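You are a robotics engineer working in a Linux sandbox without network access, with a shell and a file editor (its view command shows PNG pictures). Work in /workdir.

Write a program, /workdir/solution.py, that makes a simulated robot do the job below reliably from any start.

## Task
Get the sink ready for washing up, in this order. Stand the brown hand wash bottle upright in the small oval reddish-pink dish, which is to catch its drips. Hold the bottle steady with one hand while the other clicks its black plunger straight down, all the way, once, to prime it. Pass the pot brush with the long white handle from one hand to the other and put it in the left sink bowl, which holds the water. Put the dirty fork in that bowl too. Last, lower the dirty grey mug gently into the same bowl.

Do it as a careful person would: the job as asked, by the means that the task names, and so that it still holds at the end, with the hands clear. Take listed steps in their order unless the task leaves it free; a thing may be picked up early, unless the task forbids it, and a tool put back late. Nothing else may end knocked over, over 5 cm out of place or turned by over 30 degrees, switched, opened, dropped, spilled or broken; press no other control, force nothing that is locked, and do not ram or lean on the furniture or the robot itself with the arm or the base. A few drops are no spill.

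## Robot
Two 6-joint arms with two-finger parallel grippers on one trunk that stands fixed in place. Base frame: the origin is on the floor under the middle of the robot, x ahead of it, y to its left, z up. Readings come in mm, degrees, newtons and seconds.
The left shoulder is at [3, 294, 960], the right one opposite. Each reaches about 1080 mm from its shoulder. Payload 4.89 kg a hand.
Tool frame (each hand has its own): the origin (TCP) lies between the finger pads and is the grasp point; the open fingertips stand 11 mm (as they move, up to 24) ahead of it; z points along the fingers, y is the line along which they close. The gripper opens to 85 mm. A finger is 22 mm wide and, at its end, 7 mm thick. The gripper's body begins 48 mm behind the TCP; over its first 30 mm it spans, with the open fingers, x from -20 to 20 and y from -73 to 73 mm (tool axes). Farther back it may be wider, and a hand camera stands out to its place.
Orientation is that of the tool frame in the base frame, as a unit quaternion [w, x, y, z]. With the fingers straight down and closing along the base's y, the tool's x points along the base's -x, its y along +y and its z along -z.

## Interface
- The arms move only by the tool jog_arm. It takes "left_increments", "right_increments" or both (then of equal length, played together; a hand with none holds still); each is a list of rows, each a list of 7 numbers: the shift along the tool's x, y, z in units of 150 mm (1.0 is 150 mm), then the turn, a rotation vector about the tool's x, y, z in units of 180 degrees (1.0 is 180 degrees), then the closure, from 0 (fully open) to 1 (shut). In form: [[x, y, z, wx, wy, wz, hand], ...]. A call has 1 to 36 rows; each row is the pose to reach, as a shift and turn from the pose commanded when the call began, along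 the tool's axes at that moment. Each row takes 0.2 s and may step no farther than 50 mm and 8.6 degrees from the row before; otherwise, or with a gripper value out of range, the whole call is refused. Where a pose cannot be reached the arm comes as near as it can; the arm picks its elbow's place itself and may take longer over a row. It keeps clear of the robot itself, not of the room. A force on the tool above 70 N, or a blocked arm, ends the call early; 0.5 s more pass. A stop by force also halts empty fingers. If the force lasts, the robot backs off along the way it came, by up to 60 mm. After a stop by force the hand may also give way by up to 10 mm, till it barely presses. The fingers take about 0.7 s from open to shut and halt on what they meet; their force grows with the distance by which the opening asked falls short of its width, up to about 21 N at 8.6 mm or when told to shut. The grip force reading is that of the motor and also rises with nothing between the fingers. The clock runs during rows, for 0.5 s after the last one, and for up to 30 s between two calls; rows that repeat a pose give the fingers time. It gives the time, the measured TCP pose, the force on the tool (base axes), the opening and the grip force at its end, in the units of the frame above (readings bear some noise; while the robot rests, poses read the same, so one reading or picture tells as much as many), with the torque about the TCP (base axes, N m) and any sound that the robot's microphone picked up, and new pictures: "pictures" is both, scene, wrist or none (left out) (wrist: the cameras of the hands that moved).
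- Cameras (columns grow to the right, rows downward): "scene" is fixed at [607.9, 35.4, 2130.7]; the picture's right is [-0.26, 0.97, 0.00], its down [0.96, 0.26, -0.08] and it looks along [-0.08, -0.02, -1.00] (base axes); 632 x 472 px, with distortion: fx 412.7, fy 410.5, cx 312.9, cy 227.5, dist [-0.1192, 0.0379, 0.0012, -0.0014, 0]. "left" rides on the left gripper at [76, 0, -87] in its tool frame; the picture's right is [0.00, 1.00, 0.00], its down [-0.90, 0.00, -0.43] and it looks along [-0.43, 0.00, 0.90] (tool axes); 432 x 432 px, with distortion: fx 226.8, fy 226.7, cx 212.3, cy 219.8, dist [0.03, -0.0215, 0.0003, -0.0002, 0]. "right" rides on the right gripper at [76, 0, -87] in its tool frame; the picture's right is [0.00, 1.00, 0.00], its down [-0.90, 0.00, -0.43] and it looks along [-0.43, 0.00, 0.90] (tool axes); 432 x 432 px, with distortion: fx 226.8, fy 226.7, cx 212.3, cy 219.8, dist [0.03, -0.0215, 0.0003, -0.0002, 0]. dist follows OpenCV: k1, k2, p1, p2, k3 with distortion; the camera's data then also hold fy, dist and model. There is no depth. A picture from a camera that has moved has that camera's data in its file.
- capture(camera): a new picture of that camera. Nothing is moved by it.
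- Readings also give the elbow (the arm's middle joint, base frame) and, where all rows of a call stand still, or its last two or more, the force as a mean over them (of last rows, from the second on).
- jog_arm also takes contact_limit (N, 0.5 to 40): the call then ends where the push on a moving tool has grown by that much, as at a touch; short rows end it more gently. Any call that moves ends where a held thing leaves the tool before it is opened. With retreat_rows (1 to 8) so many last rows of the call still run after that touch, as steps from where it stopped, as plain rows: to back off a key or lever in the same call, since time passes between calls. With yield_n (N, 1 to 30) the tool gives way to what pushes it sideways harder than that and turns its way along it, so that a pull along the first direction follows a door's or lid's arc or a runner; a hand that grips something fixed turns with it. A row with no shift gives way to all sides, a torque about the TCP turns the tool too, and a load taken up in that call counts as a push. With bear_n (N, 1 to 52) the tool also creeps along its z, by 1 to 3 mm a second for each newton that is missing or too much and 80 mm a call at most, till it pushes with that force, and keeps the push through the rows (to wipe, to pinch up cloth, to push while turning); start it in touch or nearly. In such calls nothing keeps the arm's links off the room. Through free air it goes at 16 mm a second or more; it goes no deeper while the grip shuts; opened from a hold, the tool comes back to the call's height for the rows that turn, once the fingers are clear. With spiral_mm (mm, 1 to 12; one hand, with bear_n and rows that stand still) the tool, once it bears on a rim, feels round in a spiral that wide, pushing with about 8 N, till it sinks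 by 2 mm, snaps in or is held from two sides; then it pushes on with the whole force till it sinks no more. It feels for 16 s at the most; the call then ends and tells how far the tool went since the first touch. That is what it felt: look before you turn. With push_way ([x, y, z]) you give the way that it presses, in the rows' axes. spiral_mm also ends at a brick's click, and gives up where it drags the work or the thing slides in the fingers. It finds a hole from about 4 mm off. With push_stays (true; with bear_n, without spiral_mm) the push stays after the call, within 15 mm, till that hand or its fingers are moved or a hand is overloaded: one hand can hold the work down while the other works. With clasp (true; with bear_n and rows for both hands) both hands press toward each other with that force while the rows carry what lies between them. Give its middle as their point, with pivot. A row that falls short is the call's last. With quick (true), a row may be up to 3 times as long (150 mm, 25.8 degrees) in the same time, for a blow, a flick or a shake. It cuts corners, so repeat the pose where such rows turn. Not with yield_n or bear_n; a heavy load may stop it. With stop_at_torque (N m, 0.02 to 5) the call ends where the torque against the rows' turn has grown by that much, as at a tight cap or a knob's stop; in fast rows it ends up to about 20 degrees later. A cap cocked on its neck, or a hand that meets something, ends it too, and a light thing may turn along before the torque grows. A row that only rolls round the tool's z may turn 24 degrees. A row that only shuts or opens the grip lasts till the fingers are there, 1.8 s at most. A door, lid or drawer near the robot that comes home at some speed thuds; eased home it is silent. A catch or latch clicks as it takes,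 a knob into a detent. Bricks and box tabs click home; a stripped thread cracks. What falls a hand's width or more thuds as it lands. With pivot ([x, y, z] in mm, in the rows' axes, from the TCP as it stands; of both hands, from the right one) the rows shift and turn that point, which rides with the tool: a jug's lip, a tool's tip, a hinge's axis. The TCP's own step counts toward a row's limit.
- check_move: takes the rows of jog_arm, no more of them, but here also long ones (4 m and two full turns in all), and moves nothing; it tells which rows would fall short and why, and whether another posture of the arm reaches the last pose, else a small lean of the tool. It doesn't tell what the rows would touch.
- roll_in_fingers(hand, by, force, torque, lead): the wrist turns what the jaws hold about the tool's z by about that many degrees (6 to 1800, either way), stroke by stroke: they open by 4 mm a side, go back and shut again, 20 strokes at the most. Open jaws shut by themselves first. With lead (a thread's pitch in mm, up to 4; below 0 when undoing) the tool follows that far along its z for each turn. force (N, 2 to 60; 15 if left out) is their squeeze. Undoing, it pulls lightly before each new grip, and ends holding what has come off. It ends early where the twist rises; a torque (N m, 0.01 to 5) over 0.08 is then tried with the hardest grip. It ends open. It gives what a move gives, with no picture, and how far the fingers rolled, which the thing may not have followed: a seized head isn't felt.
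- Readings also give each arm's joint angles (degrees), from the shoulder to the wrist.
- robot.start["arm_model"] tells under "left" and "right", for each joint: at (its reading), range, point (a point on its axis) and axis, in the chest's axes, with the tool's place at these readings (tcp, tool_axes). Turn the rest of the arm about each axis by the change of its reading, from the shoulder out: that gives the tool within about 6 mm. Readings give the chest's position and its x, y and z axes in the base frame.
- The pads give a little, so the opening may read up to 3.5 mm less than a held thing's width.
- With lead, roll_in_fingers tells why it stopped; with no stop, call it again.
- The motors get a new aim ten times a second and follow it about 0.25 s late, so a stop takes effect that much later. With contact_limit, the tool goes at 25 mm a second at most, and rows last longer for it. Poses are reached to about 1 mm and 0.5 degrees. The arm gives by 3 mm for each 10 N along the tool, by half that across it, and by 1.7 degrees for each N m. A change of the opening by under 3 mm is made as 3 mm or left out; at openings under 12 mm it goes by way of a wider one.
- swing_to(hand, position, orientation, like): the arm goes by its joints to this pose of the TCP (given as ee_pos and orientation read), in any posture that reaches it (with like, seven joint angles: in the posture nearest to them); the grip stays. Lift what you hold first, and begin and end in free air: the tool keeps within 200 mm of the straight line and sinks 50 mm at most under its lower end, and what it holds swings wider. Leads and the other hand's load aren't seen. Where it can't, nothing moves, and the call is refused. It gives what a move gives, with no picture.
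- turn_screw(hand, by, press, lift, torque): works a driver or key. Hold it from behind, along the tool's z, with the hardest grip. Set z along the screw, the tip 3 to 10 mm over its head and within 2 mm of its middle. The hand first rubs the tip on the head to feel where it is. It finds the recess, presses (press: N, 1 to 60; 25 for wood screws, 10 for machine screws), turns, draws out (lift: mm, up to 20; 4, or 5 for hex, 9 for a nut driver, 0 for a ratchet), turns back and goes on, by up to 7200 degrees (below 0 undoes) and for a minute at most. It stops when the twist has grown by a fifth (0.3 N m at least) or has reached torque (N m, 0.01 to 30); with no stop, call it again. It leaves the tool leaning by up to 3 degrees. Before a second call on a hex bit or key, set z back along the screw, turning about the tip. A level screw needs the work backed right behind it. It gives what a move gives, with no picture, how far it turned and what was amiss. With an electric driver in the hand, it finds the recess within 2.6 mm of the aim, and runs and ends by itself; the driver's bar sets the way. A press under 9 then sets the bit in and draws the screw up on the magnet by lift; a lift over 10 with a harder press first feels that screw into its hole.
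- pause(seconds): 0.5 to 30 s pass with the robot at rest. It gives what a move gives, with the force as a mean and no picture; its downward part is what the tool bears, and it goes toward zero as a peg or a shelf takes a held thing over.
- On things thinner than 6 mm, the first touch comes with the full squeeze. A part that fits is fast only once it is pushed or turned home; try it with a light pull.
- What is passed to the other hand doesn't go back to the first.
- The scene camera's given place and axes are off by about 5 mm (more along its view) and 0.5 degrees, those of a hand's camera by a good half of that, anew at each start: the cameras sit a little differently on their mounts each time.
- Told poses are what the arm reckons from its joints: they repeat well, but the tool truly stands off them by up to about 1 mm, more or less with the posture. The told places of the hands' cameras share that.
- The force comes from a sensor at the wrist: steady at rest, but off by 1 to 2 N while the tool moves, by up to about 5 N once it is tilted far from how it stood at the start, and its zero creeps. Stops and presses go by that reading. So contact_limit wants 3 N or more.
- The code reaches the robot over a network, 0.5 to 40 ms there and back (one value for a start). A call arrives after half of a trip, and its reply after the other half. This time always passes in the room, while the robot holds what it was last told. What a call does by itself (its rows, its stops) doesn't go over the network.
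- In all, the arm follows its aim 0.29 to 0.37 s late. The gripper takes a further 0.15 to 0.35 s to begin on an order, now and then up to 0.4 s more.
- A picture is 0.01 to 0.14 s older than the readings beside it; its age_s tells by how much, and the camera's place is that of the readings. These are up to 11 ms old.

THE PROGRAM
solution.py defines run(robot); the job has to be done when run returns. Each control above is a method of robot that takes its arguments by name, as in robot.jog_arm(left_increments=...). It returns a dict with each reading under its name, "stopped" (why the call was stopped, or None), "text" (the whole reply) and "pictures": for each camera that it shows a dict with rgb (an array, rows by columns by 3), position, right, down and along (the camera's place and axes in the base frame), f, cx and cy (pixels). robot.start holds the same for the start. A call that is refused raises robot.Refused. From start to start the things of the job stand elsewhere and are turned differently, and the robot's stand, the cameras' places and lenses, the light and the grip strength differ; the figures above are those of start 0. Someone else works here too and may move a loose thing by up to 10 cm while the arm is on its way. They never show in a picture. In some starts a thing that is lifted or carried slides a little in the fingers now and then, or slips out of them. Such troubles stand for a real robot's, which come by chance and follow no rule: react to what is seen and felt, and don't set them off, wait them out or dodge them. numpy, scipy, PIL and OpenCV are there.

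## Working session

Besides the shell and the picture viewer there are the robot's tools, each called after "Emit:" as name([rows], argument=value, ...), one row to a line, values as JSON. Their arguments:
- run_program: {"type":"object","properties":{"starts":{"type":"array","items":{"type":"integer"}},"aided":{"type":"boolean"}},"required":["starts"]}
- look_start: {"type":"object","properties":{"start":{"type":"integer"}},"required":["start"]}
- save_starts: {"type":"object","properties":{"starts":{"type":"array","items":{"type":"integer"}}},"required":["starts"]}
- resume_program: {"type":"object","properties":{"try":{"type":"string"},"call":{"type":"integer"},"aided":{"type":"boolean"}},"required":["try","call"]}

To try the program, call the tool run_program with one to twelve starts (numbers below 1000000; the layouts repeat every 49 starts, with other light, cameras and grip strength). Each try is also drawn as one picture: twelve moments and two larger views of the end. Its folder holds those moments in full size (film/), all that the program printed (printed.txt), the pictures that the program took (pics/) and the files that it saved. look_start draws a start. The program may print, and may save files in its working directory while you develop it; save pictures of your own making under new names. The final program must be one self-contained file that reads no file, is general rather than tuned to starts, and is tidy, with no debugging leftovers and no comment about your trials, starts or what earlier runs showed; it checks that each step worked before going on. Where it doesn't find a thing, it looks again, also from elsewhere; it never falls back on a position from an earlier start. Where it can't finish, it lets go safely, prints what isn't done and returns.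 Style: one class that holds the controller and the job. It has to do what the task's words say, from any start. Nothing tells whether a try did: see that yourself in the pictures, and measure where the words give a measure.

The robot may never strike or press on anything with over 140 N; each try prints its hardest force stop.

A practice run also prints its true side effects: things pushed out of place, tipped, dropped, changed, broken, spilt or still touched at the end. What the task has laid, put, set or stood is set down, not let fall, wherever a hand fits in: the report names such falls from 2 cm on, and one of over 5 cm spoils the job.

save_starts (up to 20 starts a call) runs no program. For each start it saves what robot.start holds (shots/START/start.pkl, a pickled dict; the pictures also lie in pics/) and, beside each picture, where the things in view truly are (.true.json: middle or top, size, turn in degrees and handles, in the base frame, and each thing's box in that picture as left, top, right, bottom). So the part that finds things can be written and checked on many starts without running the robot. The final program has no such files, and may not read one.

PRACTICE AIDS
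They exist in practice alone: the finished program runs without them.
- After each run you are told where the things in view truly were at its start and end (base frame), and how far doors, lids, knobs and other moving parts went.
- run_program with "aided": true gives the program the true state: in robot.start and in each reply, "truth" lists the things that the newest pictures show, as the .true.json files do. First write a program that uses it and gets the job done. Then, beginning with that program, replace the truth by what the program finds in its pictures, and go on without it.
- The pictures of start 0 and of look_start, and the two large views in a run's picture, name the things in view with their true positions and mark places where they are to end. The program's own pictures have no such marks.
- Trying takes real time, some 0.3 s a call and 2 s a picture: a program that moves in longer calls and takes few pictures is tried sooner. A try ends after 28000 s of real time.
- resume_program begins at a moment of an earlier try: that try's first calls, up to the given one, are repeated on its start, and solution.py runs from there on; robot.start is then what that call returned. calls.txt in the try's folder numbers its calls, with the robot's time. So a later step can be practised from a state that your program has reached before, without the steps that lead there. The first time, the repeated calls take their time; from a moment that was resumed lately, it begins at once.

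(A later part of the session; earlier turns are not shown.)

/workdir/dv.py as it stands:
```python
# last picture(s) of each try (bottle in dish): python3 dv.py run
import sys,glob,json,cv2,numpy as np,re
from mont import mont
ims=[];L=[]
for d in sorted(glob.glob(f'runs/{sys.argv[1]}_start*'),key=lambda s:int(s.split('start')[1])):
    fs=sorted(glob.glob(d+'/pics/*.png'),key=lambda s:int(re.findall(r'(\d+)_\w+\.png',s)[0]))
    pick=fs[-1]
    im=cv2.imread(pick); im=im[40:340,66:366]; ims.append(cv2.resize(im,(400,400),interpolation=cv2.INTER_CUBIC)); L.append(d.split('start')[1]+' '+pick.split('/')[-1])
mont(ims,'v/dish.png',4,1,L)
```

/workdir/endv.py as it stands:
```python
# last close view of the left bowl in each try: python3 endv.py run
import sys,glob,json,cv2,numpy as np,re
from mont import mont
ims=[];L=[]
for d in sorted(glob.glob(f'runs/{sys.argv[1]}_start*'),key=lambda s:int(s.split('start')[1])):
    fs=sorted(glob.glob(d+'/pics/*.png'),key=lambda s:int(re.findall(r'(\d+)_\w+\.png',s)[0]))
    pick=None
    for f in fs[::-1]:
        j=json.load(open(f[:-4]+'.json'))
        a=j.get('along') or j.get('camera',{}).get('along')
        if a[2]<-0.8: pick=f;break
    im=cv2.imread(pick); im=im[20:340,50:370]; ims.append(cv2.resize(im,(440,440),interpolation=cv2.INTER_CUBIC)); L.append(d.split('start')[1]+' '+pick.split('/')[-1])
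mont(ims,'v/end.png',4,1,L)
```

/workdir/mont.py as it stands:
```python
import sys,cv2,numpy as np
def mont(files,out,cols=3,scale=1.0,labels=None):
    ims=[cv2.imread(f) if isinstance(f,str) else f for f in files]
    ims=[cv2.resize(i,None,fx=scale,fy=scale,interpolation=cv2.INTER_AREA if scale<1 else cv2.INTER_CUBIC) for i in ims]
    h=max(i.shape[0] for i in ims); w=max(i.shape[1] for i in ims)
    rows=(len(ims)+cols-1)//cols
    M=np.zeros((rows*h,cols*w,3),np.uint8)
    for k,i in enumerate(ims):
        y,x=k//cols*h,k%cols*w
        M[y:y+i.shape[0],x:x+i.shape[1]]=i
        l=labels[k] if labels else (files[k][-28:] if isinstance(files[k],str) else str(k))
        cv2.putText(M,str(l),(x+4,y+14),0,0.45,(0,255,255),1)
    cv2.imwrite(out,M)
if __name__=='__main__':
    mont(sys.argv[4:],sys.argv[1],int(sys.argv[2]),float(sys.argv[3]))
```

```bash
cd /workdir && sed -n 430,840p src/3_job.py
```

```text
        poses, cost = poses[cost < 18], cost[cost < 18]
        taken = [carried(np.linalg.inv(self.sink) @ pose, BULK[other])
                 for other, pose in [*self.things.items(), *self.booked.items()] if other != name]
        taken = np.vstack(taken + [DRAIN] * (name != "brush")) * (1, 1, 0, 1)
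        body = carried(poses, BULK[name])
        room = np.min(sphere_distance(body[..., :3] * (1, 1, 0), taken) - body[..., 3], 1)
        return self.sink @ poses, cost + 4 * np.exp(-np.maximum(room, -30) / 14)

    def berth_strain(self, hand, load, tools, partner=None):
        """The strain of coming down to these tool poses with a load, and of drawing back without it."""
        opening, spare = GRIP_OPENING[load[0]], self.spared(load[0])
        total = self.strain(hand, tools, opening, load, spare, partner, resting=True)
        able = np.isfinite(total)
        for clear in (shift(0, 0, HOVER) @ tools[able], tools[able] @ shift(0, 0, -STANDOFF)):
            total[able] += self.strain(hand, clear, opening, None, spare, partner) / 2
        return total

    def best_berth(self, hand, load, berths, shunned=(), unreached=()):
        """The tool pose that best sets a load down in one of the berths, and its cost.

        It is best unlike the shunned poses, and nearer in posture to the present pose than to the unreached ones.
        """
        tools, partner = berths[0] @ np.linalg.inv(load[1]), self.rest_bulk(OTHER[hand])
        cost = berths[1] + self.effort(hand, tools)
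        for distance, angle in (apart(tools, tool) for tool in shunned):
            cost += 4 * (distance < 50) + 8 * (angle < 25)
        for tool in unreached:
            joints = arm_joints(hand, tools)
            cost += 30 * (length(joints - arm_joints(hand, tool)) < length(joints - self.joints(hand)))
        best, total = cheapest(cost, lambda part: self.berth_strain(hand, load, tools[part], partner), 150)
        return (None, total) if best is None else (tools[best], total)

    @staticmethod
    def spared(name):
        """The things that are no obstacle while this one is handled."""
        return ("bottle", "dish") if name == "bottle" else (name,)

    def berth_cost(self, name, aside=False):
        """A function of a hand and its grip that tells how well the thing could then be set down."""
        berths = self.berths(name, aside)
        return lambda hand, hold: self.best_berth(hand, (name, np.linalg.inv(hold)), berths)[1]

    def best_grip(self, name, hands, onward, among=None):
        """The hand and the grip that suit both the thing's place and the `onward` cost of what follows."""
        holds, awkward = among or grips(name)
        tools, spare = self.things[name] @ holds, self.spared(name)
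        costs, choices = [], []
        for hand in hands:
            cost = awkward + self.effort(hand, tools)
            for back, weight in ((0, 1.0), (STANDOFF / 2, 0.5), (STANDOFF, 0.5)):
                cost += weight * self.strain(hand, tools @ shift(0, 0, -back), GRIP_OPENING[name], None, spare,
                                             self.rest_bulk(OTHER[hand]))
            shortlist = np.argsort(cost)[:30]
            costs += list(cost[shortlist])
            choices += [(hand, hold) for hold in holds[shortlist]]
        best, _ = cheapest(np.array(costs), lambda part: onward(*choices[part[0]]))
        return (None, None) if best is None else choices[best]

    def grasp(self, name, hand, hold):
        """Shut a hand on a thing, looking again on the last stretch. Tells whether it holds it."""
        planned = self.things[name]

        def still_there():
            return self.spot(name, hand) and max(np.divide(apart(planned, self.things[name]), (18, 12))) < 1

        self.park(OTHER[hand])
        self.set_fingers(hand, GRIP_OPENING[name])
        if not self.travel(hand, planned @ hold @ shift(0, 0, -STANDOFF)):
            return False
        for back in (0.45 * STANDOFF, 0.0):
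            if not still_there():
                break
            untouched = self.feel(hand, self.things[name] @ hold @ shift(0, 0, -back), limit=6)
        else:
            if still_there() and apart(self.pose(hand), self.things[name] @ hold)[0] < 9:
                if not untouched:
                    self.back_off(hand, 1.5)
                if self.pinch(hand, name, self.things[name]):
                    return True
        self.back_off(hand, STANDOFF + place_of(np.linalg.inv(planned @ hold) @ self.pose(hand))[2])
        return False

    def lift(self, name, hand, hold):
        """Take hold of a thing and lift it. Tells whether it came along."""
        if self.grasp(name, hand, hold):
            self.line(hand, shift(0, 0, 14) @ self.pose(hand), 5)
            if self.holds(hand):
                self.back_off(hand, 50)
        return self.holds(hand)

    def put_down(self, hand, aside=False):
        """Carry the load to a berth and let go of it there. Tells whether it did; if not, the load has slipped out.

        A load that comes to rest too high may stand on something, and is taken to another berth. If it rests
        just as high there, it has slid down in the fingers.
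        """
        name, shunned, unreached, leeway = self.load[hand][0], [], [], 9.0
        hover, into_dish = HOVER + SAG * (name == "bottle"), name == "bottle" and not aside
        while self.holds(hand):
            self.park(OTHER[hand])
            goal, _ = self.best_berth(hand, self.load[hand], self.berths(name, aside), shunned, unreached)
            if goal is None or len(shunned) == TRIES:
                raise RuntimeError(f"there is no place within reach for the {name}")
            shunned.append(goal)
            if not self.travel(hand, shift(0, 0, hover) @ goal):
                unreached.append(goal)
                continue
            aim = self.guide_bottle(hand, goal) if into_dish else goal
            if aim is not None and self.lower(hand, aim):
                height = place_of(self.pose(hand) - aim)[2]
                if self.bottle_sits(hand) if into_dish else height < leeway:
                    self.release(hand)
                    return True
                leeway = height + 4
            self.line(hand, shift(0, 0, max(hover - place_of(self.pose(hand) - goal)[2], 15)) @ self.pose(hand), 8)
        return False

    def guide_bottle(self, hand, goal):
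        """Bring the bottle upright close over the dish, with both in view. Gives the tool pose that sets it down.

        Gives None where the dish has been moved or the bottle sits so that this takes a new plan.
        """
        berth = goal @ self.load[hand][1]
        self.watch(hand, place_of(berth) + [0, 0, 70], (goal, goal @ shift(0, 0, -STANDOFF)))
        for height in (HOVER - 10, 20):
            if not self.holds(hand):
                return None
            self.spot_load(hand)
            self.spot("dish", OTHER[hand])
            offset = place_of(self.things["dish"] - berth) * (1, 1, 0)
            goal = shift(*offset) @ berth @ np.linalg.inv(self.load[hand][1])
            if length(offset) > 20 or np.isinf(self.berth_strain(hand, self.load[hand], goal[None])[0]):
                return None
            self.line(hand, shift(0, 0, height) @ goal, 5)
        return goal

    def bottle_sits(self, hand):
        """Whether the held bottle is seen to stand upright on the floor of the dish."""
        bottle = self.spot_load(hand)
        self.spot("dish", OTHER[hand])
        offset = place_of(bottle - self.things["dish"] @ shift(0, 0, DISH_FLOOR))
        return length(offset[:2]) < 15 and offset[2] < 9 and bottle[2, 2] > np.cos(np.radians(6))

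    def lower(self, hand, goal):
        """Lower the load toward its berth till it comes to rest. Tells whether it is still held."""
        afloat = self.load[hand][0] == "brush" and place_of(goal)[2] < COUNTER
        for _ in range(2):
            self.feel(hand, shift(0, 0, 0 if afloat else -12) @ goal, pace=3)
            if not self.holds(hand) or place_of(self.pose(hand) - goal)[2] < 4:
                break
        return self.holds(hand)

    def release(self, hand):
        name, in_tool = self.load[hand]
        self.things[name], self.load[hand] = self.pose(hand) @ in_tool, None
        if name == "bottle":
            self.duck(hand)
        self.set_fingers(hand, GRIP_OPENING[name])
        self.back_off(hand)

    def duck(self, hand):
        """If the bottle has slid in the fingers, loosen them and bring them down, so that its nozzle cannot catch."""
        slid = place_of(self.pose(hand) - self.things["bottle"])[2] - COLLAR
        tools = shift(0, 0, -slid * np.array([1.0, 0.6, 0.3])) @ self.pose(hand)
        strain = sum(self.strain(hand, tools @ shift(0, 0, -back), GRIP_OPENING["bottle"], None, self.spared("bottle"))
                     for back in (0, STANDOFF))
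        if slid > 5 and np.isfinite(strain).any():
            self.set_fingers(hand, 33.0)
            self.feel(hand, tools[np.argmax(np.isfinite(strain))], limit=7)

    def lay_out(self, name, hands=HANDS):
        """Bring a thing that no hand can take further as it lies to the counter between the arms."""
        hand, hold = self.best_grip(name, hands, self.berth_cost(name, aside=True))
        if hand is None:
            print(f"No hand can get at the {name} where it seems to be.")
        elif self.lift(name, hand, hold):
            self.put_down(hand, aside=True)

    def fetch(self, name, hands, onward):
        """Take a thing up with the grip that best suits the `onward` cost. Gives the hand that holds it, or None."""
        hand, hold = self.best_grip(name, hands, onward)
        if hand is None:
            self.lay_out(name, hands)
        return hand if hand and self.lift(name, hand, hold) else None

    # ---- the steps

    def bottle_in_dish(self):
        if not self.spot("dish", self.find("bottle")):
            self.find("dish")
        return length(place_of(self.things["bottle"] - self.things["dish"])[:2]) < 18

    def stand_bottle(self):
        self.find("dish")
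        self.find("bottle")
        hand = self.fetch("bottle", HANDS, self.berth_cost("bottle"))
        return hand and not self.stood_back(hand) and self.put_down(hand) and self.bottle_in_dish()

    def stood_back(self, hand):
        """If the lifted bottle is seen to have slid, stand it close by for a new grip. Tells whether it did."""
        tool, in_tool = self.pose(hand), self.load[hand][1]
        slid = place_of(tool @ in_tool - self.spot_load(hand))[2]
        bottle = shift(0, 0, -slid) @ tool @ in_tool
        self.load[hand] = "bottle", np.linalg.inv(tool) @ bottle
        if slid < 8 or self.failures > 3:
            return False
        steps = np.transpose(grid(np.arange(-70, 71, 10), np.arange(-70, 71, 10), 0))
        places = flat(np.linalg.inv(self.sink) @ bottle) + steps
        firm = (basin_inset(places) < -35) & (places[:, 0] > COUNTER_EDGE + 50)
        firm &= length((places - self.last_place("dish"))[:, :2]) > 90
        berths = self.sink @ lying("bottle", places), np.where(firm, length(steps) / 20, np.inf)
        goal, _ = self.best_berth(hand, self.load[hand], berths)
        if goal is None:
            return False
        print(f"The bottle has slid in the {hand} hand.")
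        for above in (tool, goal):
            self.feel(hand, shift(0, 0, 10) @ above, limit=6)
        if self.lower(hand, goal):
            self.release(hand)
        return True

    def keep_bottle_standing(self):
        return self.bottle_in_dish() or self.stand_bottle()

    def presses(self, holder, hold, bottle):
        """Tool poses of the other hand with its shut fingertips on the plunger, and their cost."""
        heading, dip = grid(np.arange(0, 360, 15), (90, 80, 70))
        top = place_of(bottle @ shift(0, 0, PUMP_TOP + 11 * np.cos(np.radians(dip))))  # aslant, an edge touches first
        tools = shift(*top.T) @ pointing(heading, dip) @ shift(0, 0, -fingertip(0))
        partner = self.bulk(holder, bottle @ hold, 26.0)
        strain = sum(self.strain(OTHER[holder], shift(0, 0, rise) @ tools, 0.0, None, ("bottle",), partner)
                     for rise in (-PUMP_STROKE, 50))
        return tools, strain + (90 - dip) / 5

    def press(self, holder):
        """Push the plunger of the held bottle down with the other hand. Tells whether it went all the way."""
        presser, in_tool = OTHER[holder], self.load[holder][1]
        tools, cost = self.presses(holder, np.linalg.inv(in_tool), self.pose(holder) @ in_tool)
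        touch = tools[np.argmin(cost + self.effort(presser, tools))]
        self.set_fingers(presser, 0.0)
        if not self.travel(presser, shift(0, 0, 50) @ touch):
            return False
        self.line(presser, shift(0, 0, 3) @ touch, 6)
        idle, steady, downward = self.force(presser), self.moment(holder), -self.pose(presser)[2, :3]
        self.play(presser, self.pose(presser)[None].repeat(30, 0), bear_n=26, push_way=downward.tolist())
        depth, push = place_of(touch - self.pose(presser))[2], (self.force(presser) - idle)[2]
        on_fingers = length(self.moment(holder) - steady) > 0.25  # the nozzle may have come down on them too soon
        self.line(presser, shift(0, 0, 50) @ touch, 8)
        return (1.3 if on_fingers else -3) < depth - PUMP_STROKE < 8 and push > 18

    def prime_pump(self):
        if not self.keep_bottle_standing():
            return False
        bottle = self.things["bottle"]
        holder, hold = self.best_grip("bottle", HANDS, lambda hand, hold: self.presses(hand, hold, bottle)[1].min(),
                                      steadying_grips())
        if holder is None or not self.grasp("bottle", holder, hold):
            return False
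        try:
            pressed = self.press(holder)
            self.park(OTHER[holder])
        finally:
            self.release(holder)
        return pressed

    def tail_grips(self, taker):
        """The grips with which a hand may take the brush over by its tail, and their cost up to its berth."""
        roll, lean = grid((-15, 0, 15), (-10, -22, -34, -46, -58))
        holds, onward = handle_grips(-78, 0, roll, lean, 5), self.berth_cost("brush")
        return holds, np.abs(roll) / 30 + np.abs(lean) / 40 + [onward(taker, hold) for hold in holds]

    def taking_strain(self, giver, tool, brush, holds):
        """The strain of each of the other hand's grips on a brush that a hand holds out."""
        partner = np.vstack([self.bulk(giver, tool, 15.0), carried(brush, BULK["brush"][-2:])])
        return sum(self.strain(OTHER[giver], brush @ holds @ shift(0, 0, -back), GRIP_OPENING["brush"], None,
                               ("brush",), partner) for back in (0, STANDOFF))

    def best_meeting(self, giver, in_tool, holds, onward):
        """The tool pose in which a hand best holds the brush out to the other one, and its cost."""
        middle = np.clip(self.in_sink_frame(np.zeros((1, 3)))[0, 1], -60, 400)
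        x, y, z, yaw = grid((-190, -110), np.arange(middle + 90, min(middle - 100, 0), -90), (1000, 1110),
                            np.arange(0, 360, 20))
        brushes = self.sink @ shift(x, y, z) @ turn("z", yaw)
        tools = brushes @ np.linalg.inv(in_tool)
        cost = self.strain(giver, tools, 15.0, ("brush", in_tool), ("brush",), self.rest_bulk(OTHER[giver]))
        drawn_back = arm_joints(giver, tools @ shift(0, 0, -STANDOFF))
        cost[posture_slack(drawn_back, GRIP_OPENING["brush"]) < 1] = np.inf
        cost += length(np.c_[x + 110, y, z - 1000]) / 80 + self.whim(len(cost))  # best low over the bowl, as it drips

        def taking(part):
            return np.min(onward - onward.min() + self.taking_strain(giver, tools[part[0]], brushes[part[0]], holds))

        best, total = cheapest(cost + onward.min(), taking)
        return (None, total) if best is None else (tools[best], total)

    def pass_brush(self, giver):
        """Hand the brush over in the air. Tells whether the other hand has it.

        If not, it has slipped out, or it sat so badly in the fingers that it has been laid down for a new grip.
        """
        taker = OTHER[giver]
        self.set_fingers(taker, GRIP_OPENING["brush"])
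        takes = self.tail_grips(taker)
        for _ in range(2):
            self.park(taker)
            meeting, _ = self.best_meeting(giver, self.load[giver][1], *takes)
            if meeting is not None and self.travel(giver, meeting) and self.take_over(giver, *takes):
                self.taker, self.load[giver] = taker, None
                self.set_fingers(giver, GRIP_OPENING["brush"])
                self.back_off(giver)
                self.park(giver)
                return self.holds(taker)
            if not self.holds(giver):
                return False
        self.put_down(giver, aside=True)
        return False

    def take_over(self, giver, holds, onward):
        """Let the other hand look how the brush is held out, and shut on its tail. Tells whether it has a hold."""
        taker = OTHER[giver]
        self.watch(giver, place_of(self.pose(giver)))
        if not self.holds(giver):
            return False
        brush = self.spot_load(giver)
        cost = onward + self.taking_strain(giver, self.pose(giver), brush, holds)
        tool = brush @ holds[np.argmin(cost)]
        if np.isinf(cost.min()) or not self.travel(taker, tool @ shift(0, 0, -STANDOFF)):
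            return False
        self.feel(taker, tool, limit=6)
        if apart(self.pose(taker), tool)[0] < 8 and self.pinch(taker, "brush", brush):
            return True
        self.line(taker, tool @ shift(0, 0, -STANDOFF), 12)
        return False

    def book_mug_berth(self):
        """Keep the best place for the mug free of the brush and the fork."""
        if "mug" in self.things:
            hand, hold = self.best_grip("mug", HANDS, self.berth_cost("mug"))
            if hand:
                in_tool = np.linalg.inv(hold)
                self.booked["mug"] = self.best_berth(hand, ("mug", in_tool), self.berths("mug"))[0] @ in_tool

    def move_brush(self):
        if self.taker:  # it slipped out after the pass, and must not go back to the first hand
            return self.put_in_bowl("brush", [self.taker])
        self.book_mug_berth()
        self.find("brush")
        takes = {hand: self.tail_grips(OTHER[hand]) for hand in HANDS}
        giver = self.fetch("brush", HANDS,
                           lambda hand, hold: self.best_meeting(hand, np.linalg.inv(hold), *takes[hand])[1])
        return giver and self.pass_brush(giver) and self.put_down(self.taker) and self.settled("brush", self.taker)

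    def put_in_bowl(self, name, hands=HANDS):
        """Set a thing down in the left bowl. One that has slipped into it is taken up again and set down."""
        finder = self.find(name)
        slipped_in = self.in_bowl(name) and self.settled(name, finder)
        if slipped_in and self.best_grip(name, hands, self.berth_cost(name))[0] is None:
            print(f"The {name} has slipped into the left bowl, and no hand can get at it to set it down anew.")
            return True
        hand = self.fetch(name, hands, self.berth_cost(name))
        return hand and self.put_down(hand) and self.settled(name, hand)

    def in_bowl(self, name):
        return name in self.things and bowl_inset(self.last_place(name), "left") > 0

    def settled(self, name, hand):
        """Look into the left bowl to see how its contents have settled. Tells whether the thing is among them."""
        if self.look_at(hand, place_of(self.sink) + [0, 0, WATER]):
            for thing in filter(self.in_bowl, ("brush", "fork", "mug")):
                self.spot(thing, hand)
        return self.in_bowl(name)

    def let_go(self):
        """Set down whatever is still held, on the counter or else on what lies below it."""
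        for hand in HANDS:
            with contextlib.suppress(RuntimeError):
                if self.load[hand]:
                    self.put_down(hand, aside=True)
            if self.load[hand]:
                self.feel(hand, shift(0, 0, BOWL_FLOOR - place_of(self.pose(hand))[2]) @ self.pose(hand))
                self.release(hand)

    def run(self):
        steps = [("stand the bottle in the dish", self.stand_bottle),
                 ("prime the pump", self.prime_pump),
                 ("pass the brush into the left bowl", self.move_brush),
                 ("put the fork into the left bowl", lambda: self.put_in_bowl("fork")),
                 ("lower the mug into the left bowl", lambda: self.put_in_bowl("mug")),
                 ("see that the bottle still stands in the dish", self.keep_bottle_standing)]
        try:
            self.survey()
            while steps:
                if steps[0][1]():
                    print("Done:", steps.pop(0)[0])
                    self.failures = 0
                elif self.failures < TRIES:
                    self.failures += 1
                else:
                    raise RuntimeError("try after try has failed")
            for hand in HANDS:
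                self.park(hand)
        except (RuntimeError, self.robot.Refused) as trouble:
            print(f"Stopped: {trouble}.")
            print("Not done:", "; ".join(words for words, _ in steps) or "clearing the hands away")
            self.let_go()


def run(robot):
    SinkJob(robot).run()
```

```bash
cd /workdir; python3 endv.py 061; python3 dv.py 061
```

```text
(no output)
```

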